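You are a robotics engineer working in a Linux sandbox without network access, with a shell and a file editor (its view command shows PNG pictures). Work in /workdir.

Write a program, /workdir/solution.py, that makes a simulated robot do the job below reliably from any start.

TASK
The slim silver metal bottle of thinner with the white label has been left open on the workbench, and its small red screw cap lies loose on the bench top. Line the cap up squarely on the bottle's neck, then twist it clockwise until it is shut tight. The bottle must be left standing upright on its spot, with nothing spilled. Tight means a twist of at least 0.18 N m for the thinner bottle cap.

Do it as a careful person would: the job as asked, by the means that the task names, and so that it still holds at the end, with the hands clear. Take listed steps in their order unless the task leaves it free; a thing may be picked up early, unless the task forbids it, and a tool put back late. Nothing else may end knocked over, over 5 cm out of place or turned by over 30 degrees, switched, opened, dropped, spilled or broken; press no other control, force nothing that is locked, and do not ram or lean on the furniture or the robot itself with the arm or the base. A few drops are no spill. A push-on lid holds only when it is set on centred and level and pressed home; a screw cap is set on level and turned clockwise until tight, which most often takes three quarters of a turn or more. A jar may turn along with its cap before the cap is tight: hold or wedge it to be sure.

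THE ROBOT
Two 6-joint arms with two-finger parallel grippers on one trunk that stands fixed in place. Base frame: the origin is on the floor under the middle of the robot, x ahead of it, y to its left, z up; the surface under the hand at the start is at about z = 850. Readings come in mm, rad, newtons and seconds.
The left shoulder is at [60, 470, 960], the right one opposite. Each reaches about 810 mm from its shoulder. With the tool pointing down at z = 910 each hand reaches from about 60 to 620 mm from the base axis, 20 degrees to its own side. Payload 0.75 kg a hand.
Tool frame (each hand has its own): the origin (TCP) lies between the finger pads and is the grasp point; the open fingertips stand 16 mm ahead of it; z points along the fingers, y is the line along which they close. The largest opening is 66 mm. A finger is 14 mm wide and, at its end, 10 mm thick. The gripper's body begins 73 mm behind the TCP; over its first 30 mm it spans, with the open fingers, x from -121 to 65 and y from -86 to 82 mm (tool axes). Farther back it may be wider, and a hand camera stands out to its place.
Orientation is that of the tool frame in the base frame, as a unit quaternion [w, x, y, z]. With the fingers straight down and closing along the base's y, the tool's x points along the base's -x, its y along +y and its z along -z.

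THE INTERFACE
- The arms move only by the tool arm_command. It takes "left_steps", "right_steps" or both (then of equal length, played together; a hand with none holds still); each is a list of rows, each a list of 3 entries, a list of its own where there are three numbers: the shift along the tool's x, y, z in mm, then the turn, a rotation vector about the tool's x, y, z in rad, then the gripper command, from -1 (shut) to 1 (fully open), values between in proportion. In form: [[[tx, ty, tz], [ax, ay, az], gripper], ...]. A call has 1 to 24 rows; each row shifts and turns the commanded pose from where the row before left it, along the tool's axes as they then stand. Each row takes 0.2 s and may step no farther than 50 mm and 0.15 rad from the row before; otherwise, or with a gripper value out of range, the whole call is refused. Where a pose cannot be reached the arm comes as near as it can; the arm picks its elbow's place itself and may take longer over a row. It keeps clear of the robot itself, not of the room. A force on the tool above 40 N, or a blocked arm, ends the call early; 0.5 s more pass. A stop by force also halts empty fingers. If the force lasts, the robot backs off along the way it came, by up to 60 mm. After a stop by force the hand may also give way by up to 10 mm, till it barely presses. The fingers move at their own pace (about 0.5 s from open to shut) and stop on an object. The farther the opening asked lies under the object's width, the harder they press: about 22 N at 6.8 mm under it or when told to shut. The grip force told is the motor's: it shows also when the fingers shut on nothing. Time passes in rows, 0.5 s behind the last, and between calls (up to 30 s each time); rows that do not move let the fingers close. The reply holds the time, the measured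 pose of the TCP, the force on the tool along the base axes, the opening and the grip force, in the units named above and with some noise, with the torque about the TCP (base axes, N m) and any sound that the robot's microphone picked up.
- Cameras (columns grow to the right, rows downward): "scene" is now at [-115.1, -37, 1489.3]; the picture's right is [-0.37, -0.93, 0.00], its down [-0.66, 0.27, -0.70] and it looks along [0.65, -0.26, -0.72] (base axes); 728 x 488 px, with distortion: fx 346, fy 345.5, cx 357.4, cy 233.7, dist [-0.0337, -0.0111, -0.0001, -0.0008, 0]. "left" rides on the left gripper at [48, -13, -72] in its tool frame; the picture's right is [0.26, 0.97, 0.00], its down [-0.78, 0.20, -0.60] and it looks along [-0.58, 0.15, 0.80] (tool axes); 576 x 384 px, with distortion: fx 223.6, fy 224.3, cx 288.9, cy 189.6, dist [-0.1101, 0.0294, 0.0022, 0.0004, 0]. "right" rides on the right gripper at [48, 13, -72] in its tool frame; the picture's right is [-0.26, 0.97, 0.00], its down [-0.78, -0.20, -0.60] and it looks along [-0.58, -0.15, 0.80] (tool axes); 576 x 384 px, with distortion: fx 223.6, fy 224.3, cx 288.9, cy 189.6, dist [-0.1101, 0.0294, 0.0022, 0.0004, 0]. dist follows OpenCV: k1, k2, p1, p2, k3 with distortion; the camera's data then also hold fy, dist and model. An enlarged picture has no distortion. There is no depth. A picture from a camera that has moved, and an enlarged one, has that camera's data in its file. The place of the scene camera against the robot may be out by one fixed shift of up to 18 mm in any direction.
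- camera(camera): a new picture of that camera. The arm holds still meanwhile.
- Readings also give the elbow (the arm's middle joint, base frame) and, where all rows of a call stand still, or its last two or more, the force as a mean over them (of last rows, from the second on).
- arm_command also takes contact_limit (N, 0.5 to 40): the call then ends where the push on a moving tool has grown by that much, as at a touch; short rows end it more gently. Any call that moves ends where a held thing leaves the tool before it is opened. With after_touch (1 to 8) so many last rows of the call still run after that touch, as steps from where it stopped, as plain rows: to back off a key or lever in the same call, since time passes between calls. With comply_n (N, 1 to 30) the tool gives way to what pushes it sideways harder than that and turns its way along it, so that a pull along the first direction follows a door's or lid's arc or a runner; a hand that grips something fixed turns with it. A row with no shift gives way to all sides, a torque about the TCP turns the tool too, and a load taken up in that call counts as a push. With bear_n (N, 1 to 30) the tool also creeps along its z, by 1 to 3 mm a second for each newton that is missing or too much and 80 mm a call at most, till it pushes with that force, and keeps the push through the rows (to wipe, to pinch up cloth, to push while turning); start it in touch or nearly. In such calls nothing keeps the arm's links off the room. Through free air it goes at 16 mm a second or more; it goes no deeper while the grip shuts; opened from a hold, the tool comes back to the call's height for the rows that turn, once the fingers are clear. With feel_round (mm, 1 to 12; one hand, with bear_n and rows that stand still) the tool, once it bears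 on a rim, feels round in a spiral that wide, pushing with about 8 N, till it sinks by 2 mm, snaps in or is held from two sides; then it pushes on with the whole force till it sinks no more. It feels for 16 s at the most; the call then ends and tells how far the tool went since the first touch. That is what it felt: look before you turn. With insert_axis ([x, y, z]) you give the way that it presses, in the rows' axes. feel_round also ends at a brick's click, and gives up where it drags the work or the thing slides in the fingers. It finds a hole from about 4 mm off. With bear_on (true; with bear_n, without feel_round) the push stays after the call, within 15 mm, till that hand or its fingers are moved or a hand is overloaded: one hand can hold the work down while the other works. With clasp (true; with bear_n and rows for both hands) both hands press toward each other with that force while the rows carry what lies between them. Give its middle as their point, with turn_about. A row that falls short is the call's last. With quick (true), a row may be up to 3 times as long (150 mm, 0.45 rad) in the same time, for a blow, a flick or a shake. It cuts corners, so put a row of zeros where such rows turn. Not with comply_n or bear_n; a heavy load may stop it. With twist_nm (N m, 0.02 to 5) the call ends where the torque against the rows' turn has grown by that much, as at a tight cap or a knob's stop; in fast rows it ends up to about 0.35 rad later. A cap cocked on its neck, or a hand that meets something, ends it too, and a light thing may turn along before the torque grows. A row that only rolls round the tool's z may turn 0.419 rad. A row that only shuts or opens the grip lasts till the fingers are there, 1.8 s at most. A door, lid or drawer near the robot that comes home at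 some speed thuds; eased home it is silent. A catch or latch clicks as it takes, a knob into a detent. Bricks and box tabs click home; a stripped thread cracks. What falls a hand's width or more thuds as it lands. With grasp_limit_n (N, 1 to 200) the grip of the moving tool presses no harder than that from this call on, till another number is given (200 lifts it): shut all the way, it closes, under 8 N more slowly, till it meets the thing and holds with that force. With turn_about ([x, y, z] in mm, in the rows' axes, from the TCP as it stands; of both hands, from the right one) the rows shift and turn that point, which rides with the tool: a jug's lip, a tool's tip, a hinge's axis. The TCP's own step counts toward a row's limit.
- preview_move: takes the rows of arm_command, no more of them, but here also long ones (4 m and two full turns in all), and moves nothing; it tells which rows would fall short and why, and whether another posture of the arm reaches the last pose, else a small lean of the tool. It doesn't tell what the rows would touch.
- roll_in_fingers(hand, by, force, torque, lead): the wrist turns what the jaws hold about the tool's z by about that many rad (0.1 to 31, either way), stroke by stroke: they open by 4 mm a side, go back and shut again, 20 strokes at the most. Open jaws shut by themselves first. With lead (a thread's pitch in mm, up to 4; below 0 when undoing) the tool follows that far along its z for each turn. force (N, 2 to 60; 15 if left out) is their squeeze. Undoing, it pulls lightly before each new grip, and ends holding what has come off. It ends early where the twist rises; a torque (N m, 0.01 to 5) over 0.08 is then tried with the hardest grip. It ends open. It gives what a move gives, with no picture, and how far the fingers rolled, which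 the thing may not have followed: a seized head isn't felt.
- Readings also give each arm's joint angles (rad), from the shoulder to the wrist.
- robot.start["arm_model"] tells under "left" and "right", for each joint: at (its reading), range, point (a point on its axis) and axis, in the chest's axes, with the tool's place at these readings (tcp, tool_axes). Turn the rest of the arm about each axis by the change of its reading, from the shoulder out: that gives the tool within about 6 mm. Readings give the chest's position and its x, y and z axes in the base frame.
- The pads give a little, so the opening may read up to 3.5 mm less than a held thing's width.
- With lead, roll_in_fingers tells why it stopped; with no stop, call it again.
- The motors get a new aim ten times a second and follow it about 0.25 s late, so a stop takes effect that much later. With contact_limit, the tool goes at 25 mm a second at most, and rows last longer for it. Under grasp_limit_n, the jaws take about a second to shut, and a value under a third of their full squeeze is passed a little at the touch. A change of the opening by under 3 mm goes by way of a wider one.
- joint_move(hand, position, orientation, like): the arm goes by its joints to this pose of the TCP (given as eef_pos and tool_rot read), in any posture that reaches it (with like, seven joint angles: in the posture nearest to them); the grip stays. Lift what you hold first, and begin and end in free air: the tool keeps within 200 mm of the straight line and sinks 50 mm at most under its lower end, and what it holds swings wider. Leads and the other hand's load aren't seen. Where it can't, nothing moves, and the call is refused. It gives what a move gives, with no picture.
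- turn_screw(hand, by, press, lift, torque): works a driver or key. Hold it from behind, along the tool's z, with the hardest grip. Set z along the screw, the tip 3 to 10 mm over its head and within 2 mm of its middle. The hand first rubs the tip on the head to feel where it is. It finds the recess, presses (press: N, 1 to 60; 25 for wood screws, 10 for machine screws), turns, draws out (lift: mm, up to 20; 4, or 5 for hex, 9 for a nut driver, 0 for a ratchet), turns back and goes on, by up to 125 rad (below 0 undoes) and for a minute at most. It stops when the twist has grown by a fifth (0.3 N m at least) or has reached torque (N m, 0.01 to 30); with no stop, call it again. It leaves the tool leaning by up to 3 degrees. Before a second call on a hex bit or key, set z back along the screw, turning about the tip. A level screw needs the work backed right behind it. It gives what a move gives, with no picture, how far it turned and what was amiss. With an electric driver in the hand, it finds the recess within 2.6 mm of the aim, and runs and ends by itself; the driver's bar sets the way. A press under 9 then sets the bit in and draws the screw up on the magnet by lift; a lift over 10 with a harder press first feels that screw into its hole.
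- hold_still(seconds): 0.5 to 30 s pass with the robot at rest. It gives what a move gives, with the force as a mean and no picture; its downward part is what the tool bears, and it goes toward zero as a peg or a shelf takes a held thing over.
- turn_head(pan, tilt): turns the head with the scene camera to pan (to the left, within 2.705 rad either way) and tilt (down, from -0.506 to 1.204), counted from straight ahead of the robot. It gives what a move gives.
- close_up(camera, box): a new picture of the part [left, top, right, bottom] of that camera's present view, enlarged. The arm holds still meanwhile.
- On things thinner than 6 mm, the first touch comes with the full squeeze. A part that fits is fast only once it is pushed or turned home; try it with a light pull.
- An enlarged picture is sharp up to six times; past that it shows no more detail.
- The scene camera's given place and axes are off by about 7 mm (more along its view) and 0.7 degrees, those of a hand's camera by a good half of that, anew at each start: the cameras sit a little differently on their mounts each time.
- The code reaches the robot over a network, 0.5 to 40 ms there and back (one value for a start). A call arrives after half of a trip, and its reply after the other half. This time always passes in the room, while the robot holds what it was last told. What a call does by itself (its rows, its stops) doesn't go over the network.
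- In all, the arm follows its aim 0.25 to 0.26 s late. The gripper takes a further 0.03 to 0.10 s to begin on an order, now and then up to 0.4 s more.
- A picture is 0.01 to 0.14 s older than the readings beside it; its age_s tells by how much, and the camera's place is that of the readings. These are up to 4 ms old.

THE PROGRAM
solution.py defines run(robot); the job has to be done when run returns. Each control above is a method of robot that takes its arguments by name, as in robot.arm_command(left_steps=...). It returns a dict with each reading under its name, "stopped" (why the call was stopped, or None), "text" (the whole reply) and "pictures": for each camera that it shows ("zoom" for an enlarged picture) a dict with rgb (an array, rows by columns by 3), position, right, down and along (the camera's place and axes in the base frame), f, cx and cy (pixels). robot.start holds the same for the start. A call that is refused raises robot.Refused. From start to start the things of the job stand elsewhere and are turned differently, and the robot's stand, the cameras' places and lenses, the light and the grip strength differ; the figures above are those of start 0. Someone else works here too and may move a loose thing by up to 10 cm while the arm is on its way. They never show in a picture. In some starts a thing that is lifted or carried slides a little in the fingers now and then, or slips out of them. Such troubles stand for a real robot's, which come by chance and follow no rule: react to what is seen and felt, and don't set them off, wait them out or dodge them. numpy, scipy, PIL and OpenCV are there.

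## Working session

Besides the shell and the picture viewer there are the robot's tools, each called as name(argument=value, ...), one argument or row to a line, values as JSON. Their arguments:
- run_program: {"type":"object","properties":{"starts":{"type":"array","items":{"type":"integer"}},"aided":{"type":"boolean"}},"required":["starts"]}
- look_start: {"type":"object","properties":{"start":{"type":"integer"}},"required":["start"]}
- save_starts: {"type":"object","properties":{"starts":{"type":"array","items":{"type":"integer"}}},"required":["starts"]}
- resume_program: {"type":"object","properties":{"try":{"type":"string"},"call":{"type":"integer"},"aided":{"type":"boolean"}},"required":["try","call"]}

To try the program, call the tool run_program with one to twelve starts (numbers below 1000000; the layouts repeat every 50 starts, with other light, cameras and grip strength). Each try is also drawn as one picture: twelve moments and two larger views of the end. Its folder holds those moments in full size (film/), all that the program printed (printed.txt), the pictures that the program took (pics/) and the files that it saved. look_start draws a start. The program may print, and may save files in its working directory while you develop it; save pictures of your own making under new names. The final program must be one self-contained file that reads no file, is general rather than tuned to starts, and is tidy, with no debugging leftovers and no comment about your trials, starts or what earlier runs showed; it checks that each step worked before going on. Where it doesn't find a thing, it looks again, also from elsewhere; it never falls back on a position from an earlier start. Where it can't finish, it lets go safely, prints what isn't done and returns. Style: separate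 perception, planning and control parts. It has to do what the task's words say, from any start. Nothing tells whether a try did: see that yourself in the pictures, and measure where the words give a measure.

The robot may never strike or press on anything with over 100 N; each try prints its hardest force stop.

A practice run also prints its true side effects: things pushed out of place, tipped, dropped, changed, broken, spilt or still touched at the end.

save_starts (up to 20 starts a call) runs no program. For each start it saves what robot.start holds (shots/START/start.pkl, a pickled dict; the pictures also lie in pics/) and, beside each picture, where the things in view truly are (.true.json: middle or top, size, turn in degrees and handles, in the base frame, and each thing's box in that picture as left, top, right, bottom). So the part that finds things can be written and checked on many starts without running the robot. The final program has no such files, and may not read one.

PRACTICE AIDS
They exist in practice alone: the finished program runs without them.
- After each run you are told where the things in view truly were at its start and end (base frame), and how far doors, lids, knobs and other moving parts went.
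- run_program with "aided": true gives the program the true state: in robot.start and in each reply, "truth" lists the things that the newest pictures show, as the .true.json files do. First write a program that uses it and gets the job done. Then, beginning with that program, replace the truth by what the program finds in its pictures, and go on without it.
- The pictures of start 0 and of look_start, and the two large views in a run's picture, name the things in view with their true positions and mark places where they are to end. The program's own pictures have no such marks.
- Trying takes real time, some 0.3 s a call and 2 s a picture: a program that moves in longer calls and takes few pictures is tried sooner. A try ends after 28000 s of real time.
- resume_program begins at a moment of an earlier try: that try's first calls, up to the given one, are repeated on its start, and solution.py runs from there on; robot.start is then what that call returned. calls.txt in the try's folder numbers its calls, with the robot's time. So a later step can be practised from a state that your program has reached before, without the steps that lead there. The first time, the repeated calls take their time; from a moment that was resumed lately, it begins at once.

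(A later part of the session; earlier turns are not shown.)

```bash
cd /workdir && cat src/30_models.py src/33_find.py src/37_plan.py
```

```text
BENCH_Z = 850.0
WORK_AREA = np.array([[170.0, -330.0], [650.0, 330.0]])
FULL_OPENING = 66.0
TIP_Z = 16.0
BOTTLE_HEIGHT = 140.0
CAP_HEIGHT = 12.0

# The bottle's origin is the middle of its mouth, the cap's the middle of its top.
BOTTLE = Lathe([(28.4, -140), (30, -138.4), (30, -40), (14.1, -15), (14.1, 0)], spacing=1.0)
OPEN_BOTTLE = Group(BOTTLE, Wires([circle(13.0, 0.0, 0.6)]))
CLOSED_BOTTLE = Lathe([*BOTTLE.profile[:-1], (14.1, -13), (16.45, -12.9), (16.45, 11), (15.5, 12)], spacing=1.0)
LYING_CAP = Lathe([(16.45, -CAP_HEIGHT), (16.45, -1), (15.5, 0)], spacing=0.6)
LIFTED_CAP = Lathe([(16.45, -25), (16.45, -1), (15.5, 0)], spacing=0.6)


def finger_edges(opening):
    """The edges of both fingertips that a hand's camera sees against the background, in the tool frame."""
    parts = []
    for side in (-1, 1):
        near, far = (np.array([x, side * opening / 2, TIP_Z]) for x in (8.5, -1.1))
        back = near + [0, side * 1.74, 0]
        far_way, back_way = np.array([-0.345, side * 0.091, -1]), np.array([0.203, side * 0.425, -1])
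        parts += [line(near + 0.12 * (far - near), near + 0.88 * (far - near), 0.7),
                  line(far + far_way, far + 28 * far_way, 0.7), line(back + back_way, back + 22 * back_way, 0.7)]
    return Wires(parts)


def finger_hull(opening, side, margin=1.0):
    """Corners of a convex body that holds one finger, in the tool frame."""
    return np.array([[x, side * (opening / 2 + out), TIP_Z - back] for back in (-margin, 15, 35, 55)
                     for x in (-1.1 - 0.345 * back - margin, 8.5 + 0.203 * back + margin)
                     for out in (0.091 * back - margin, 1.74 + 0.425 * back + margin)])


def cap_hull(margin=1.0):
    """Corners of a convex body that holds the lifted cap."""
    return np.vstack([circle(LIFTED_CAP.radius + margin, z, 3.0)[0] for z in (margin, LIFTED_CAP.profile[0, 1] - margin)])


def in_work_area(points):
    return ((points[..., :2] > WORK_AREA[0]) & (points[..., :2] < WORK_AREA[1])).all(-1)


def redness(view):
    """How much redder than most of the picture each pixel is."""
    red, green, blue = cv2.GaussianBlur(view.rgb.astype(np.float32), (0, 0), 0.8).transpose(2, 0, 1)
    share = (red - np.maximum(green, blue)) / (red + green + 30)
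    return share - np.median(share)


def is_red(view, points):
    return np.mean(sample(redness(view), view.project(points)) > 0.1) > 0.6


def find_cap(view, shape=LYING_CAP, rests_at=BENCH_Z):
    """The pose of the cap, which rests level at about that height, or None."""
    _, _, stats, middles = cv2.connectedComponentsWithStats(((redness(view) > 0.12) * view.free).astype(np.uint8))
    face = np.vstack([circle(radius, 0, 2.0)[0] for radius in (5, 11)])
    fits = []
    for area, middle in zip(stats[1:, cv2.CC_STAT_AREA], middles[1:]):
        top = view.on_plane(middle, rests_at + 0.75 * CAP_HEIGHT) + 0.25 * CAP_HEIGHT * UP
        radius = view.focal[0] * shape.radius / ((top - view.pose.p) @ view.pose.R[:, 2])
        if in_work_area(top) and 0.25 < area / (np.pi * radius ** 2) < 2.5:
            fit = search(view, shape, upright(top), 5.0, 0.02, samples=3000)
            if fit.support > 0.55 and is_red(view, fit.pose.apply(face)):
                fits.append(fit)
    return max(fits, key=lambda fit: fit.support).pose if fits else None


def find_bottle(view, shape):
    """The pose of the bottle that stands on the bench, or None."""
    cell, peaks = 60.0, []
    offsets = np.stack(np.meshgrid(np.arange(0, cell, 3.0), np.arange(0, cell, 3.0), [0.0]), -1).reshape(-1, 3)
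    for x in np.arange(*WORK_AREA[:, 0], cell):
        for y in np.arange(*WORK_AREA[:, 1], cell):
            places = offsets + [x, y, BENCH_Z + BOTTLE_HEIGHT]
            if view.shows(places).any():
                points, steps = even_outline(view, shape, upright(places.mean(0)))
                pixels, normals, lengths = drawn(view, places[:, None] + points, steps)
                scores = (agreement(view.field(2.0), pixels, normals) * (lengths > 0)).mean(1)
                peaks.append((scores.max(), places[scores.argmax()]))
    peaks.sort(key=lambda peak: -peak[0])
    fits = [search(view, shape, upright(place), 4.0, 0.015, samples=3000) for _, place in peaks[:3]]
    fits = [fit for fit in fits if fit.support > 0.4]
    return max(fits, key=lambda fit: fit.support * np.sqrt(fit.length)).pose if fits else None


def track(view, shape, guess, shift, turn, least=0.5):
    """The pose of a thing that should be near the guess, or None if the picture does not show it there."""
    fits = [Fit(view, shape, guess, shift, turn), search(view, shape, guess, shift, turn, int(800 * np.max(shift)))]
    best = max(fits, key=lambda fit: fit.support * np.sqrt(fit.length))
    return best.pose if best.support >= least else None


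GRIP_BELOW_MOUTH = 64.0
START_ROLL, END_ROLL = 2.7, -2.75
THREAD_LEAD = 0.6
CLEARANCE = 35.0

# The ways to take the cap from the bench, best first: the wrist's roll and the hand's lean about the closing line.
CAP_GRIPS = [(START_ROLL, 0.0), (2.2, 0.0), (1.7, 0.0), (START_ROLL, 0.12), (START_ROLL, 0.25),
             (0.0, -0.3), (0.0, -0.45), (0.0, -0.6)]
HAND_BODY = np.array([[x, y, z] for x in (-121, 65) for y in (-86, 86) for z in (-73, -160)], float)
HAND_CORNERS = np.vstack([HAND_BODY, finger_hull(FULL_OPENING, -1), finger_hull(FULL_OPENING, 1)])


def waist(bottle):
    """The point of the bottle's axis at which it is held."""
    return bottle.apply([0, 0, -GRIP_BELOW_MOUTH])


def bottle_grip(chain, bottle, back=0.0, lift=0.0):
    """The tool's pose for a grip from the side, drawn back and lifted by so much."""
    up = bottle.R[:, 2]
    ahead = unit(np.cross(up, np.cross(waist(bottle) - chain.shoulder, up)))
    axes = np.stack([-up, np.cross(up, ahead), ahead], 1) @ rot([0, 0.1, 0])
    return Pose(waist(bottle) + up * lift + ahead * (5 - back), axes)


def standoff(chain, bottle):
    """How far the hand can draw back from the bottle."""
    return next((back for back in range(110, 55, -10) if chain.reaches(bottle_grip(chain, bottle, back, 20))), 55)


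def carried(chain, thing, place):
    """A thing's pose once the arm has swung it level to a place."""
    turn = rot(UP * (chain.heading(place) - chain.heading(thing.p)))
    return Pose([*place[:2], thing.p[2]], turn @ thing.R)


def hand_down(chain, thing, roll):
    """The tool's axes when it points down a thing's axis with this roll of the wrist."""
    return swing(UP, thing.R[:, 2]) @ rot(UP * (roll + chain.heading(thing.p))) @ DOWNWARD


def cap_grip(chain, cap, grip, height):
    """The tool's pose with its fingertips so high above the cap's lower edge."""
    roll, lean = grip
    axes = hand_down(chain, cap, roll) @ rot([0, lean, 0])
    return Pose(cap.apply([0, 0, height - CAP_HEIGHT + 7 * abs(np.sin(lean))]) - axes @ [1, 0, TIP_Z], axes)


def cap_over(chain, base, held, roll, height, aside=0.0):
    """The tool's pose that holds the cap squarely so high above a base, and so far away from the hand's camera."""
    axes = hand_down(chain, base, roll)
    axes = swing(axes @ held.R[:, 2], base.R[:, 2]) @ axes
    return Pose(base.apply([0, 0, CAP_HEIGHT + height]) - axes @ (held.p + [aside, 0, 0]), axes)


def within_reach(chain, pose):
    """The pose, drawn toward the shoulder as far as needed."""
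    inward = unit((chain.shoulder - pose.p) * [1, 1, 0])
    return next((near for near in (pose.shifted(inward * by) for by in range(0, 200, 8)) if chain.reaches(near)), pose)


def is_square(held, depth, tilt):
    """Whether the cap sits deep enough and straight enough in the fingers."""
    return held.p[2] < depth and abs(held.p[0]) < 5 and angle(held.R[:, 2], -UP) < tilt


def gap(a, b):
    """The distance between two convex bodies, seen from above. It is negative where they overlap."""
    phi = np.linspace(0, 2 * np.pi, 72, endpoint=False)
    ways = np.stack([np.cos(phi), np.sin(phi)])
    return float(((a[:, :2] @ ways).min(0) - (b[:, :2] @ ways).max(0)).max())


def choose_cap_grip(left, right, cap, bottle, clearance):
    """The best way to take the cap that keeps clear of the bottle and the hand that holds it, or None."""
    holder = bottle_grip(right, bottle)
    obstacles = [bottle.apply(circle(BOTTLE.radius, -GRIP_BELOW_MOUTH, 8.0)[0]), holder.apply(HAND_CORNERS)]
    poses = {grip: cap_grip(left, cap, grip, 20) for grip in CAP_GRIPS}
    reachable = [grip for grip in CAP_GRIPS if left.reaches(poses[grip])]
    for grip in reachable:
        hand = poses[grip].apply(HAND_CORNERS)
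        swept = np.vstack([hand, hand + [0, 150, 0]])
        if grip[1] == reachable[0][1] and min(gap(swept, obstacle) for obstacle in obstacles) >= clearance:
            return grip
    return None


def place_aside(left, right, cap, bottle):
    """The nearest place for the bottle that leaves room to take the cap, or None."""
    for by in range(20, 400, 20):
        moved = carried(right, bottle, bottle.p - [0, by, 0])
        if right.reaches(bottle_grip(right, moved)) and choose_cap_grip(left, right, cap, moved, CLEARANCE + 25):
            return moved.p
    return None


def meeting_place(chain, spot, cap):
    """A place near the bottle's and the cap's own, where this arm reaches the neck from above."""
    ahead = min((spot[0] + cap[0]) / 2, 380.0) - chain.shoulder[0]
    return chain.shoulder + [ahead, -np.sqrt(475.0 ** 2 - ahead ** 2), 0]
```

```bash
cd /workdir && cat src/40_control.py src/45_hands.py
```

```text
class Failure(Exception):
    """A step that did not work."""


class Rig:
    """The robot with its latest readings."""

    def __init__(self, robot):
        self.robot, self.state = robot, dict(robot.start)
        self.left, self.right = Arm(self, "left"), Arm(self, "right")

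    def call(self, name, **arguments):
        try:
            reply = getattr(self.robot, name)(**arguments)
        except self.robot.Refused as refusal:
            raise Failure(f"{name} was refused: {refusal}") from refusal
        self.state.update(reply)
        return reply

    def view(self, camera):
        return View(self.call("camera", camera=camera)["pictures"][camera])

    def close_up(self, camera, box):
        return View(self.call("close_up", camera=camera, box=box)["pictures"]["zoom"])


class Arm:
    """One arm. Its joints sag and stick, so every command leads the wanted angles."""

    FRICTION = np.array([1.5, 15.0, 6.0, 1.0, 2.0, 2.0]) * 1e-3
    SMALLEST = np.array([1.0, 2.5, 2.0, 2.0, 2.0, 3.0]) * 1e-3

    def __init__(self, rig, side):
        self.rig, self.side = rig, side
        self.chain = Chain(rig.state, side)
        self.aim, self.grip = self.pose, 1.0
        self.sag, self.friction = np.array([0, -4e-3, -2e-3, 0, 0, 0]), self.FRICTION.copy()

    def reading(self, name):
        return np.array(self.rig.state[f"{self.side}_{name}"], float)

    @property
    def pose(self):
        w, x, y, z = self.reading("tool_rot")
        return Pose(self.reading("eef_pos"), Rotation.from_quat([x, y, z, w]).as_matrix())

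    @property
    def opening(self):
        return float(self.reading("gripper_width"))

    @property
    def roll(self):
        return float(self.reading("joint angles")[-1])

    def joints(self):
        return self.chain.inverse(self.pose, self.reading("joint angles")[Chain.JOINTS])

    def holds(self, width):
        """Whether the fingers are shut on a thing that wide."""
        return self.grip < 0 and width - 5 < self.opening < width + 3

    def play(self, poses):
        """Command these poses, one a row."""
        for first in range(0, len(poses), 24):
            batch = poses[first:first + 24]
            steps = [before.inverse() @ pose for before, pose in zip([self.aim] + batch, batch)]
            rows = [[step.p.round(4).tolist(), rotvec(step.R).round(6).tolist(), self.grip] for step in steps]
            reply = self.rig.call("arm_command", **{f"{self.side}_steps": rows})
            self.aim = batch[-1]
            if reply["stopped"] or "approached as far as" in reply["text"]:
                self.aim = self.pose
                raise Failure(f"the {self.side} arm fell short: {reply['stopped'] or 'out of reach'}")

    def follow(self, path, learn=True):
        """Go through these poses, one a row. In free air, learn the leads from what is left over."""
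        q, poses = self.joints(), []
        for pose in path:
            wanted = self.chain.inverse(pose, q)
            way = np.sign(wanted - q) * (np.abs(wanted - q) * len(path) > self.SMALLEST)
            poses.append(self.chain.forward(wanted + self.sag + way * self.friction)[0])
            q = wanted
        self.play(poses)
        if learn:
            left_over = np.clip(q - self.joints(), -0.02, 0.02)
            self.sag += 0.45 * left_over * np.maximum(np.abs(way), self.FRICTION < 3e-3)
            self.friction = np.clip(self.friction + 0.3 * way * left_over, 0.5 * self.FRICTION, 1.5 * self.FRICTION)

    def move(self, target, step=25.0, learn=True):
        """Go along a straight line, with rows of at most step mm."""
        begin = self.pose
        count = int(max(1, np.ceil(np.linalg.norm(target.p - begin.p) / step),
                        np.ceil(np.linalg.norm(rotvec(begin.R.T @ target.R)) / 0.1)))
        self.follow([begin.toward(target, k / count) for k in range(1, count + 1)], learn)

    def is_at(self, target, within):
        """Whether the readings lie within the given bounds, along the target's axes."""
        miss = target.inverse() @ self.pose
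        return bool((np.abs(miss.p) <= within).all() and np.linalg.norm(rotvec(miss.R)) <= 0.012 * np.max(within))

    def settle(self, target, within, step=15.0):
        """Go to the target and correct till the readings are within the given bounds."""
        for _ in range(12):
            if self.is_at(target, within):
                return
            self.move(target, step)
        if not self.is_at(target, 3 * np.asarray(within)):
            raise Failure(f"the {self.side} arm does not settle")

    def lower(self, target):
        """Go down to the target, and past it if need be, till what the hand holds rests on something."""
        for depth in range(-4, 30, 4):
            before, goal = self.pose.p[2], target.shifted(-UP * depth)
            self.move(goal, step=4.0, learn=False)
            if self.pose.p[2] - goal.p[2] > 5 and before - self.pose.p[2] < 1.5:
                break
        self.relax()

    def roll_to(self, roll):
        """Turn the last joint alone."""
        begin, by = self.pose, roll - self.roll
        turns = np.linspace(0, by, int(abs(by) / 0.11) + 2)[1:]
        self.follow([Pose(begin.p, begin.R @ rot(-UP * turn)) for turn in turns])

    def relax(self):
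        """Take the lead out of the joints, so that they rest where they are."""
        self.follow([self.pose], learn=False)

    def swing_to(self, target):
        """A long move by the joints, in free air."""
        x, y, z, w = Rotation.from_matrix(target.R).as_quat()
        reply = self.rig.call("joint_move", hand=self.side, position=target.p.tolist(), orientation=[w, x, y, z],
                              like=np.insert(self.chain.posture(target), 2, 0.0).tolist())
        self.aim = self.pose if reply["stopped"] else target
        if reply["stopped"]:
            raise Failure(f"the {self.side} arm fell short: {reply['stopped']}")

    def open(self):
        self.grip = 1.0
        self.play([self.aim] * 2)

    def shut(self):
        self.relax()
        self.grip = -1.0
        self.play([self.aim] * 2)


class Eye:
    """A hand's camera, whose place on the hand is measured against the open fingertips."""

    def __init__(self, arm):
        self.arm, self.whole = arm, None
        self.correction, self.support = upright(np.zeros(3)), 0.0

    def calibrate(self):
        view, tool = self.arm.rig.view(self.arm.side), self.arm.pose
        fit = search(view, finger_edges(self.arm.opening), tool, 3.5, 0.005)
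        if fit.support > self.support:
            self.correction, self.support = view.pose.inverse() @ tool @ fit.pose.inverse() @ view.pose, fit.support

    def look(self):
        self.whole = self._corrected(self.arm.rig.view(self.arm.side))
        return self.whole

    def look_closely(self, point, radius):
        box = self.look().box_around(point, radius)
        return self._corrected(self.arm.rig.close_up(self.arm.side, box))

    def _corrected(self, view):
        view.pose = view.pose @ self.correction
        for side in (-1, 1):
            view.block(self.arm.pose.apply(finger_hull(self.arm.opening, side)))
        return view


class BottleHand:
    """The hand that holds the bottle from the side. Its poses are as this arm's readings have them."""

    LIFT = 18.0

    def __init__(self, arm):
        self.arm, self.chain, self.eye = arm, arm.chain, Eye(arm)
        self.shape, self.bottle, self.held, self.spot = BOTTLE, None, None, None

    def holds(self):
        return self.arm.holds(2 * BOTTLE.radius)

    def behind(self):
        """How far the hand still is behind its grip on the bottle."""
        return -(bottle_grip(self.chain, self.bottle).inverse() @ self.arm.pose).p[2]

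    def see(self, guess, shift=4.0, turn=0.02):
        bottle = track(self.eye.look(), self.shape, guess, shift, turn)
        if bottle is None:
            raise Failure("the bottle is not where it was expected")
        self.bottle = bottle

    def sees_cap_on_neck(self):
        return is_red(self.eye.look(), self.bottle.apply(circle(8.0, 0.0, 2.0)[0]))

    def hover(self, bottle):
        self.arm.swing_to(bottle_grip(self.chain, bottle, standoff(self.chain, bottle), 120))
        self.bottle = bottle

    def take(self):
        self.arm.settle(bottle_grip(self.chain, self.bottle, standoff(self.chain, self.bottle), 55), 4.0)
        self.see(self.bottle, 14.0, 0.04)
        self.arm.settle(bottle_grip(self.chain, self.bottle, standoff(self.chain, self.bottle), 15), 3.0)
        self.see(self.bottle, 6.0, 0.03)
        self.close_in()

    def close_in(self):
        """Slide the open fingers round the bottle, looking on the way, and shut them."""
        for back in [back for back in (70, 40, 22) if back < self.behind()] + [0]:
            self.arm.settle(bottle_grip(self.chain, self.bottle, back), (2.5, 0.8, 3.0), step=12.0)
            self.see(self.bottle)
        standing = self.bottle
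        self.arm.shut()
        if not self.holds():
            raise Failure("the fingers did not close on the bottle")
        self.see(standing)
        self.held = self.arm.pose.inverse() @ self.bottle
        self.spot = standing.p if self.spot is None else self.spot

    def carry(self, place, within):
        """Stand the bottle at a place and hold it there."""
        for _ in range(6):
            if flat_distance(self.bottle.p, place) <= within:
                return
            standing = self.bottle
            try:
                self.travel(standing, place)
                reached = place
            except Failure as failure:
                print(f"Setting the bottle down: {failure}.")
                reached = (self.arm.pose @ self.held).p
            self.set_down(carried(self.chain, standing, reached))
            self.close_in()
        raise Failure("the bottle could not be carried")

    def travel(self, standing, place):
        """Carry the bottle just over the bench, and watch that it stays put in the fingers."""
        foot, count = [0, 0, -BOTTLE_HEIGHT], int(flat_distance(standing.p, place) / 70) + 2
        for point in np.linspace(standing.p, [*place[:2], standing.p[2]], count):
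            self.arm.move(carried(self.chain, standing, point).shifted(UP * self.LIFT) @ self.held.inverse(), step=10.0)
            expected = self.arm.pose @ self.held
            self.see(expected, (4.0, 4.0, 10.0), 0.04)
            if np.linalg.norm(self.bottle.apply(foot) - expected.apply(foot)) > 9:
                self.held = self.arm.pose.inverse() @ self.bottle
                raise Failure("it has slid in the fingers")

    def set_down(self, bottle):
        if self.holds():
            self.arm.lower(bottle @ self.held.inverse())
        self.arm.open()
        self.see(bottle, 8.0, 0.02)

    def withdraw(self):
        """Open the fingers, draw them back and rise."""
        self.arm.open()
        if self.bottle is not None:
            back = unit(self.arm.pose.R[:, 2] * [-1, -1, 0]) * (standoff(self.chain, self.bottle) - self.behind())
            if back @ self.arm.pose.R[:, 2] < 0:
                self.arm.move(self.arm.pose.shifted(back + 15 * UP), step=8.0)
            self.arm.move(self.arm.pose.shifted(UP * (waist(self.bottle)[2] + 120 - self.arm.pose.p[2])))


class CapHand:
    """The hand that holds the cap from above. Its poses are as this arm's readings have them."""

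    SAFE_Z = BENCH_Z + 200.0
    TIGHT = 0.26

    def __init__(self, arm):
        self.arm, self.chain, self.eye = arm, arm.chain, Eye(arm)
        self.held, self.bench, self.neck, self.at_neck = None, None, None, False

    def holds(self):
        return self.arm.holds(2 * LYING_CAP.radius)

    def rise(self):
        pose = self.arm.pose
        if pose.p[2] < self.SAFE_Z:
            self.arm.move(pose.shifted(20 * UP), step=10.0)
            self.arm.move(within_reach(self.chain, pose.shifted(UP * (self.SAFE_Z + 5 - pose.p[2]))))

    def go(self, target, roll):
        """A move over the top of the things on the bench."""
        self.rise()
        self.arm.roll_to(roll)
        self.arm.settle(target, 5.0, step=30.0)

    def park(self, place):
        self.at_neck = False
        self.arm.open()
        self.go(Pose(place, hand_down(self.chain, upright(place), 0.0)), 0.0)

    def spot_cap(self, guess, roll, shape):
        """Look down at where the cap should be."""
        self.go(within_reach(self.chain, cap_grip(self.chain, guess, (roll, 0.25 * -np.cos(roll)),
                                                  max(self.SAFE_Z - guess.p[2], 60))), roll)
        cap = find_cap(self.eye.look(), shape, guess.p[2] - CAP_HEIGHT)
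        if cap is None or flat_distance(cap.p, guess.p) > 50:
            raise Failure("the cap is not where it was expected")
        return cap

    def pick(self, cap, grip, shape):
        """Come down over the cap, looking on the way, and shut the fingers on it. Returns where it lay."""
        for height, within, shift in ((45, 3.0, 8.0), (20, 1.5, 3.0), (7, (0.8, 0.8, 1.5), 2.0)):
            self.arm.settle(within_reach(self.chain, cap_grip(self.chain, cap, grip, height)), within)
            cap = track(self.eye.look_closely(cap.p, 25 + 2 * shift), shape, cap, shift, 0.04, least=0.6)
            if cap is None:
                raise Failure("the cap is not where it was expected")
        self.arm.settle(cap_grip(self.chain, cap, grip, 1.0), (0.8, 0.8, 1.3), step=4.0)
        self.held = self.arm.pose.inverse() @ cap
        self.arm.shut()
        if not self.holds():
            raise Failure("the fingers did not close on the cap")
        return cap

    def pick_up(self, cap, grip):
        self.bench = self.pick(cap, grip, LYING_CAP) @ upright(-CAP_HEIGHT * UP)
        self.arm.move(within_reach(self.chain, self.arm.pose.shifted(30 * UP)), step=8.0)
        self.see_held()

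    def see_held(self, view=None):
        guess = self.arm.pose @ self.held
        view = view or self.eye.look_closely(guess.apply([0, 0, -8]), 35)
        cap = track(view, LIFTED_CAP, guess, 3.0, 0.04, least=0.6) if self.holds() else None
        if cap is None:
            raise Failure("the cap has slipped from the fingers")
        self.held = self.arm.pose.inverse() @ cap
        return cap

    def wait_at(self, place):
        """Hold the cap just over the bench at a place, and take it anew there if it sits badly in the fingers."""
        for depth, tilt in ((9.0, 0.08), (10.0, 0.1), (12.0, 0.14)):
            bench = carried(self.chain, self.bench, place)
            target = cap_over(self.chain, bench, self.held, START_ROLL, 30)
            if self.arm.pose.p[2] > target.p[2] + 50:
                self.go(target.shifted(UP * (self.SAFE_Z - target.p[2])), START_ROLL)
            self.arm.settle(target, 5.0, step=20.0)
            self.see_held()
            if is_square(self.held, depth, tilt):
                return
            self.put_down(place)
            self.pick_up(self.arm.pose @ self.held, CAP_GRIPS[0])
        raise Failure("the cap does not sit squarely in the fingers")

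    def put_down(self, place):
        self.arm.lower(cap_over(self.chain, carried(self.chain, self.bench, place), self.held, START_ROLL, 0))
        self.arm.open()

    def expected_neck(self, place):
        return carried(self.chain, self.bench, place).shifted(UP * BOTTLE_HEIGHT)

    def seat(self, place):
        """Find the neck from beside it, line the cap up and set it on."""
        neck = self.expected_neck(place)
        self.go(cap_over(self.chain, neck, self.held, START_ROLL, 50, 25), START_ROLL)
        for height, within, shift, turn in ((50, 5.0, 14.0, 0.04), (28, 2.0, 4.0, 0.02), (15, 1.5, 2.0, 0.02)):
            self.arm.settle(cap_over(self.chain, neck, self.held, START_ROLL, height, 25), within)
            view = self.eye.look_closely((self.arm.pose.p + neck.p) / 2 - 20 * UP, 45 + 2 * shift)
            view.block(self.see_held(view).apply(cap_hull()))
            neck = track(view, OPEN_BOTTLE, neck, shift, turn)
            if neck is None:
                raise Failure("the neck is not where it was expected")
        self.arm.settle(cap_over(self.chain, neck, self.held, START_ROLL, 11), (0.8, 0.8, 2.0), step=8.0)
        self.see_held()
        self.arm.settle(cap_over(self.chain, neck, self.held, START_ROLL, 9), (0.6, 0.6, 2.0))
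        self.neck, self.at_neck = neck, True
        for height in (4, 0):
            self.arm.move(cap_over(self.chain, neck, self.held, START_ROLL, height), step=3.0, learn=False)

    def take_on_neck(self, place):
        """Take a new hold of the cap that already sits on the neck."""
        guess = self.expected_neck(place).shifted(UP * CAP_HEIGHT)
        self.at_neck = True
        cap = self.pick(self.spot_cap(guess, START_ROLL, LIFTED_CAP), CAP_GRIPS[0], LIFTED_CAP)
        self.neck = cap @ upright(-(CAP_HEIGHT + 1) * UP)

    def screwed(self, roll):
        """The tool's pose on the thread at this roll of the wrist."""
        return cap_over(self.chain, self.neck, self.held, roll, THREAD_LEAD * (roll - START_ROLL))

    def twist(self):
        """Turn clockwise till the cap is tight or the wrist is at its end. Returns whether it is tight."""
        roll, torques, twists = START_ROLL, [], [0.0]
        while roll > END_ROLL:
            step = 0.04 if twists[-1] > 0.07 else 0.2
            self.arm.follow([self.screwed(roll - step / 2), self.screwed(roll - step)], learn=False)
            roll -= step
            if not self.holds():
                raise Failure("the cap has slipped from the fingers")
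            torques.append(-self.arm.reading("wrist_torque") @ self.arm.pose.R[:, 2])
            twists.append(torques[-1] - np.clip(np.median(torques), 0.03, 0.12))
            if min(twists[-2:]) >= self.TIGHT or twists[-1] >= 1.6 * self.TIGHT:
                return True
        return False

    def sits_level(self):
        cap = self.neck.inverse() @ self.see_held()
        return angle(cap.R[:, 2], UP) < 0.12 and cap.p[2] < CAP_HEIGHT + 5

    def lift_off(self):
        """Turn back and take the cap off the neck again."""
        rolls = np.linspace(self.arm.roll, START_ROLL, int((START_ROLL - self.arm.roll) / 0.11) + 2)[1:]
        self.arm.follow([self.screwed(roll) for roll in rolls], learn=False)
        self.arm.move(cap_over(self.chain, self.neck, self.held, START_ROLL, 20), step=3.0, learn=False)
        self.at_neck = False
```

```bash
cd /workdir && cat src/50_job.py src/90_rec.py dev/tools.py dev/p.sh
```

```text
class Job:
    """The steps of the job. Each one starts from what it finds, so it can be tried again."""

    LEFT_PARK = np.array([260.0, 330.0, 1120.0])
    RIGHT_PARK = np.array([260.0, -370.0, 1120.0])
    LOOKOUTS = np.array([[290.0, 230.0, 1100.0], [200.0, 130.0, 1120.0], [430.0, 250.0, 1100.0]])
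    HEAD_ANGLES = [(0.0, 0.85), (-0.25, 0.95), (0.25, 0.75)]
    BENCH_MIDDLE = np.array([400.0, -20.0, BENCH_Z + 40])

    def __init__(self, robot):
        self.rig = Rig(robot)
        self.holder, self.capper = BottleHand(self.rig.right), CapHand(self.rig.left)
        self.scene_shift, self.first_seen, self.meeting = np.zeros(3), None, None
        self.failures, self.strokes, self.tight = 0, 0, False

    def do(self):
        for step in (self.prepare, self.close_bottle, self.return_bottle, self.check_result):
            self.persist(step)

    def persist(self, step):
        for self.failures in range(8):
            try:
                if self.failures:
                    self.recover()
                return step()
            except Failure as failure:
                reason = failure
                print(f"Trying again: {failure}.")
        raise reason

    def prepare(self):
        self.rig.left.move(Pose(self.LEFT_PARK, DOWNWARD))
        self.rig.right.move(Pose(self.RIGHT_PARK, DOWNWARD))
        for eye in (self.holder.eye, self.capper.eye):
            for roll in (eye.arm.roll, 1.6, -0.5):
                if eye.support < 0.85:
                    eye.arm.roll_to(roll)
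                    eye.calibrate()

    def views(self, near):
        """Ever new views of the bench: by the head, then by the left hand if it is free."""
        for pan, tilt in self.HEAD_ANGLES:
            self.rig.call("turn_head", pan=pan, tilt=tilt)
            whole = self.rig.view("scene")
            yield self.rig.close_up("scene", whole.box_around(near, 230))
            yield whole
        for place in () if self.capper.holds() else self.LOOKOUTS:
            self.capper.park(place)
            yield self.capper.eye.look()

    def survey(self, name, find):
        for view in self.views(self.BENCH_MIDDLE):
            found = find(view)
            if found is not None:
                return upright(found.p)
        raise Failure(f"the {name} is nowhere to be seen")

    def survey_bottle(self):
        return self.survey("bottle", lambda view: find_bottle(view, CLOSED_BOTTLE if self.tight else OPEN_BOTTLE))

    def hold_bottle(self):
        if self.holder.holds():
            return
        bottle = self.survey_bottle()
        self.holder.hover(bottle)
        if flat_distance(self.survey_bottle().p, bottle.p) > 15:
            raise Failure("the bottle has been moved")
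        self.holder.take()
        self.scene_shift = (self.holder.bottle.p - bottle.p) * [1, 1, 0]
        self.first_seen = self.first_seen or bottle

    def fetch_cap(self):
        left, right = self.capper.chain, self.holder.chain
        cap = self.survey("cap", find_cap).shifted(self.scene_shift)
        if self.meeting is None:
            self.meeting = meeting_place(left, self.holder.spot, cap.p)
        if not choose_cap_grip(left, right, cap, self.holder.bottle, CLEARANCE):
            aside = place_aside(left, right, cap, self.holder.bottle)
            if aside is None:
                raise Failure("the cap is out of reach")
            self.holder.carry(aside, 15.0)
        grip = choose_cap_grip(left, right, cap, self.holder.bottle, CLEARANCE)
        cap = self.capper.spot_cap(cap, grip[0] if grip else START_ROLL, LYING_CAP)
        grip = choose_cap_grip(left, right, cap, self.holder.bottle, CLEARANCE - 25)
        if not grip:
            raise Failure("there is no room to take the cap")
        self.capper.arm.roll_to(grip[0])
        self.capper.pick_up(cap, grip)

    def set_cap_on(self):
        if not self.capper.holds():
            self.fetch_cap()
        self.capper.wait_at(self.meeting + [0, 190, 0])
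        self.holder.carry(self.meeting, 15.0)
        self.capper.wait_at(self.meeting + [0, 190, 0])
        self.capper.seat(self.holder.bottle.p)
        self.strokes = 0

    def close_bottle(self):
        self.hold_bottle()
        if self.meeting is not None and self.holder.sees_cap_on_neck():
            self.capper.take_on_neck(self.holder.bottle.p)
        else:
            self.set_cap_on()
        tight = self.capper.twist()
        self.strokes += 1
        if not self.capper.sits_level() or (not tight and self.strokes >= 2):
            self.capper.lift_off()
            raise Failure("the cap did not take the thread")
        if not tight:
            raise Failure("the cap is not tight yet")
        self.tight, self.holder.shape = True, CLOSED_BOTTLE

    def return_bottle(self):
        self.capper.arm.relax()
        self.capper.park(self.LEFT_PARK)
        self.hold_bottle()
        self.holder.see(self.holder.arm.pose @ self.holder.held)
        self.holder.carry(self.holder.spot, 5.0)
        self.holder.withdraw()

    def check_result(self):
        if flat_distance(self.survey_bottle().p, self.first_seen.p) > 20:
            self.return_bottle()
            raise Failure("the bottle was not on its spot")

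    def recover(self):
        """Bring the hands to where a step can start anew."""
        if self.capper.at_neck or not self.capper.holds():
            self.capper.arm.relax()
            self.capper.park(self.LEFT_PARK)
        if not self.holder.holds():
            self.holder.withdraw()

    def let_go(self):
        """Put down whatever is held and draw the hands clear, as far as that can be done."""
        def free_left():
            if self.capper.holds() and not self.capper.at_neck:
                self.capper.wait_at(self.meeting + [0, 190, 0])
                self.capper.put_down(self.meeting + [0, 190, 0])

        def free_right():
            if self.holder.holds():
                self.holder.carry(self.holder.spot, 5.0)

        for action in (free_left, lambda: self.capper.park(self.LEFT_PARK), free_right, self.holder.withdraw):
            try:
                action()
            except Failure as failure:
                print(f"While letting go: {failure}.")


def run(robot):
    job = Job(robot)
    try:
        job.do()
        print("Done: the cap is tight and the bottle stands on its spot.")
    except Failure as failure:
        job.let_go()
        print(f"Not done: {'the bottle is not back on its spot' if job.tight else 'the cap is not tight'} ({failure}).")


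import pickle, traceback, sys, time, functools
np.set_printoptions(precision=1, suppress=True, linewidth=200)
LOG = []
STACK = []
TRUTH = {}
FITS = []
def now(): 
    return next((e['reply']['t'] for e in LOG[::-1] if 't' in e['reply']), 0)
def notes(s): return ' | '.join(l for l in s['text'].split('\n') if l and not l.startswith(('t:','left_','right_','chest','head','left joints','right joints')))
class Recorder:
    def __init__(self, robot):
        self._r = robot; self.start = robot.start; self.Refused = robot.Refused
        LOG.append(dict(tag='start', name='start', args={}, reply=robot.start))
    def __getattr__(self, name):
        f = getattr(self._r, name)
        def g(**kw):
            r = dict(f(**kw))
            keep = dict(r)
            if keep.get('pictures'):
                keep['pictures'] = {k: dict(v, rgb=cv2.imencode('.png', np.asarray(v['rgb']))[1]) for k, v in keep['pictures'].items()}
            LOG.append(dict(tag='/'.join(STACK), name=name, args=kw, reply=keep))
            if name in ('arm_command', 'joint_move') and notes(r): print('     [%d] note:' % (len(LOG) - 1), notes(r)[:260])
            for t in [t for t in r.pop('truth', None) or [] if t['name'] in ('thinner bottle', 'thinner bottle cap', 'blue servo')]:
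                old = TRUTH.get(t['name'])
                if old is None or np.abs(np.subtract(old['centre'], t['centre'])).max() > 2.5 or abs(old['tilt'] - t['tilt']) > 2:
                    if old is not None or 'thinner' in t['name']: print('     [%d] truth %s %s tilt %s yaw %s' % (len(LOG) - 1, t['name'], t['centre'], t['tilt'], t['yaw']))
                    TRUTH[t['name']] = t
            return r
        return g
def traced(cls, name, loud):
    f = getattr(cls, name)
    @functools.wraps(f)
    def g(self, *a, **k):
        STACK.append(name); n = len(LOG)
        if loud: print('[%d t=%.0f] %s' % (n, now(), '/'.join(STACK)))
        try: return f(self, *a, **k)
        finally:
            STACK.pop()
            if name == 'settle' and len(LOG) - n > 6: print('     settle', self.side, len(LOG) - n, 'calls, miss', (a[0].inverse() @ self.pose).p, 'within', a[1])
            if name == 'lower': print('     lower', len(LOG) - n, 'calls, rests', (self.pose.p - a[0].p))
            if name == 'shut': print('     shut', self.side, self.opening, self.reading('grip_force'))
            if name == 'calibrate': print('     calibrate', self.arm.side, '%.2f' % self.support, self.correction.p, 1000 * rotvec(self.correction.R))
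            if name == 'see_held' and self.held: print('     held', self.held.p, np.degrees(self.held.R[:2, 2]))
            if name == 'twist':
                es = [e['reply'] for e in LOG[n:]]
                print('     twist', ' '.join('%.2f:%.2f/%.2f' % (START_ROLL - r['left_joint angles'][-1], r['left_wrist_torque'][2], -r['right_wrist_torque'][2]) for r in es))
    setattr(cls, name, g)
for cls, loud, quiet in ((Job, 'hold_bottle fetch_cap close_bottle return_bottle check_result recover let_go', 'prepare survey'),
                         (BottleHand, 'take carry set_down withdraw', 'hover travel close_in see'),
                         (CapHand, 'spot_cap pick wait_at put_down seat take_on_neck twist lift_off park', 'see_held sits_level go'),
                         (Arm, '', 'settle lower shut open'), (Eye, '', 'calibrate')):
    for n in loud.split(): traced(cls, n, True)
    for n in quiet.split(): traced(cls, n, False)
NAMES = {id(v): k for k, v in list(globals().items()) if isinstance(v, (Lathe, Group))}
_track, _find_cap, _find_bottle = track, find_cap, find_bottle
def support_of(view, shape, pose): return Fit(view, shape, pose, 1, 1, ())
def track(view, shape, guess, shift, turn, least=0.5):
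    p = _track(view, shape, guess, shift, turn, -1); f = support_of(view, shape, p)
    print('     [%d] %s sup %.2f len %d p %s tilt %s d %s' % (len(LOG) - 1, NAMES[id(shape)], f.support, f.length, p.p, np.degrees(p.R[:2, 2]), p.p - guess.p))
    LOG[-1].setdefault('fits', []).append(dict(shape=NAMES[id(shape)], cam=(view.pose.p, view.pose.R), free=cv2.imencode('.png', view.free.astype(np.uint8))[1], guess=(guess.p, guess.R), shift=shift, turn=turn, pose=(p.p, p.R), support=f.support))
    return p if f.support >= least else None
def found(f, default):
    def g(view, *a):
        p = f(view, *a); shape = a[0] if a else default
        print('     [%d] find %s' % (len(LOG) - 1, NAMES[id(shape)]), p and '%s sup %.2f' % (p.p, support_of(view, shape, p).support))
        if p: LOG[-1].setdefault('fits', []).append(dict(shape=NAMES[id(shape)], cam=(view.pose.p, view.pose.R), free=cv2.imencode('.png', view.free.astype(np.uint8))[1], pose=(p.p, p.R), support=support_of(view, shape, p).support))
        return p
    return g
find_cap, find_bottle = found(_find_cap, LYING_CAP), found(_find_bottle, None)
_run = run
def run(robot):
    t0 = time.time()
    try:
        start = dict(robot.start); start.pop('truth', None)
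        rec = Recorder(robot); rec.start = start
        _run(rec)
    finally:
        print('calls', len(LOG), 'sim %.0f real %.0f cpu %.0f' % (now(), time.time() - t0, time.process_time()))
        pickle.dump(LOG, open('log.pkl', 'wb'))
import pickle, glob, sys, json
for f in sorted(glob.glob('/workdir/src/[1-4]*.py')): exec(compile(open(f).read(),f,'exec'))
np.set_printoptions(precision=2, suppress=True, linewidth=200)
def load(run):
    L=pickle.load(open(f'/workdir/runs/{run}/log.pkl','rb')); st={}
    for e in L:
        st=dict(st,**e['reply']); e['state']=st
    return L
def pics(L,*tags):
    out=[]
    for e in L:
        if e['name'] in('camera','close_up') and (not tags or e['tag'] in tags):
            v=View(list(e['reply']['pictures'].values())[0]); v.e=e; v.tag=e['tag']; v.cam=e['args']['camera']; out.append(v)
    return out
def tr(e,name):
    for t in e['state'].get('truth',[]):
        if t['name']==name: return t
def tool(e,side):
    s=e['state']; w,x,y,z=s[side+'_tool_rot']; return Pose(s[side+'_eef_pos'],Rotation.from_quat([x,y,z,w]).as_matrix())
def sheet(ims,name,cols=3,w=576,labels=None):
    h=w*2//3; o=[]
    for i,im in enumerate(ims):
        im=cv2.resize(np.ascontiguousarray(im[:,:,::-1]),(w,h),interpolation=cv2.INTER_AREA)
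        if labels: cv2.putText(im,str(labels[i]),(4,16),0,0.5,(255,0,255),1,cv2.LINE_AA)
        o.append(im)
    while len(o)%cols: o.append(np.zeros_like(o[0]))
    cv2.imwrite(f'/workdir/view/{name}.jpg',np.vstack([np.hstack(o[i:i+cols]) for i in range(0,len(o),cols)]),[1,92])
def overlay(v,shape,pose,col=(0,255,0),im=None,k=2):
    if im is None: im=cv2.resize((v.rgb*(0.75+0.25*v.free[...,None])).astype(np.uint8),None,fx=k,fy=k,interpolation=cv2.INTER_CUBIC)
    P,T=shape.outline(pose.inverse().apply(v.pose.p)); px,n,l=drawn(v,pose.apply(P),T@pose.R.T)
    for u in px[l>0]: cv2.circle(im,tuple(np.round(((u+.5)*k-.5)*16).astype(int)),20,col,-1,cv2.LINE_AA,4)
    return im
def in_tool(v,T):
    v.pose=T.inverse()@v.pose; return v
I=Pose(np.zeros(3),np.eye(3))
def mount_of(start,h):
    v=in_tool(View(start['pictures'][h]),tool({'state':start},h))
    f=search(v,finger_edges(66),I,3.5,0.005)
    return f.pose.inverse()@v.pose,f.support
def leads(L,side,lo=0,hi=999):
    ch=Chain(L[0]['reply'],side); aim=tool(L[0],side); q0=None
    for i,e in enumerate(L):
        if e['name']=='joint_move' and e['args']['hand']==side:
            w,x,y,z=e['args']['orientation']; aim=Pose(e['args']['position'],Rotation.from_quat([x,y,z,w]).as_matrix())
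        elif side+'_steps' in e['args']:
            for p,w,g in e['args'][side+'_steps']: aim=aim@Pose(p,rot(w))
        else: continue
        if e['reply']['stopped']: aim=tool(e,side)
        seed=np.array(e['state'][side+'_joint angles'])[Chain.JOINTS]; q=ch.inverse(tool(e,side),seed); qc=ch.inverse(aim,seed)
        if lo<=i<=hi and q0 is not None: print(i,e['tag'],'moved',np.round(1000*(q-q0)).astype(int),'lead',np.round(1000*(qc-q)).astype(int),e['state'][side+'_ft_force'])
        q0=q
def corr_of(start,h):
    v=View(start['pictures'][h]); T=tool({'state':start},h)
    f=search(v,finger_edges(start[h+'_gripper_width']),T,3.5,0.005)
    return v.pose.inverse()@T@f.pose.inverse()@v.pose
def hand_pics(L,h,*tags):
    c=corr_of(L[0]['reply'],h); vs=[v for v in pics(L,*tags) if v.cam==h]
    for v in vs: v.pose=v.pose@c; v.tool=tool(v.e,h); v.opening=v.e['state'][h+'_gripper_width']; [v.block(v.tool.apply(finger_hull(v.opening,s))) for s in (-1,1)]
    return vs
def upright(p): return Pose(p,np.eye(3))
def fs(f): return 'sup %.2f len %d p %s tilt %s'%(f.support,f.length,f.pose.p,np.degrees(f.pose.R[:2,2]))
#!/bin/bash
d=${1:-$(ls -d /workdir/runs/* | tail -1)}; sed "s/truth {.name.: .thinner//; s/'//g" $d/printed.txt | cut -c1-260
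```

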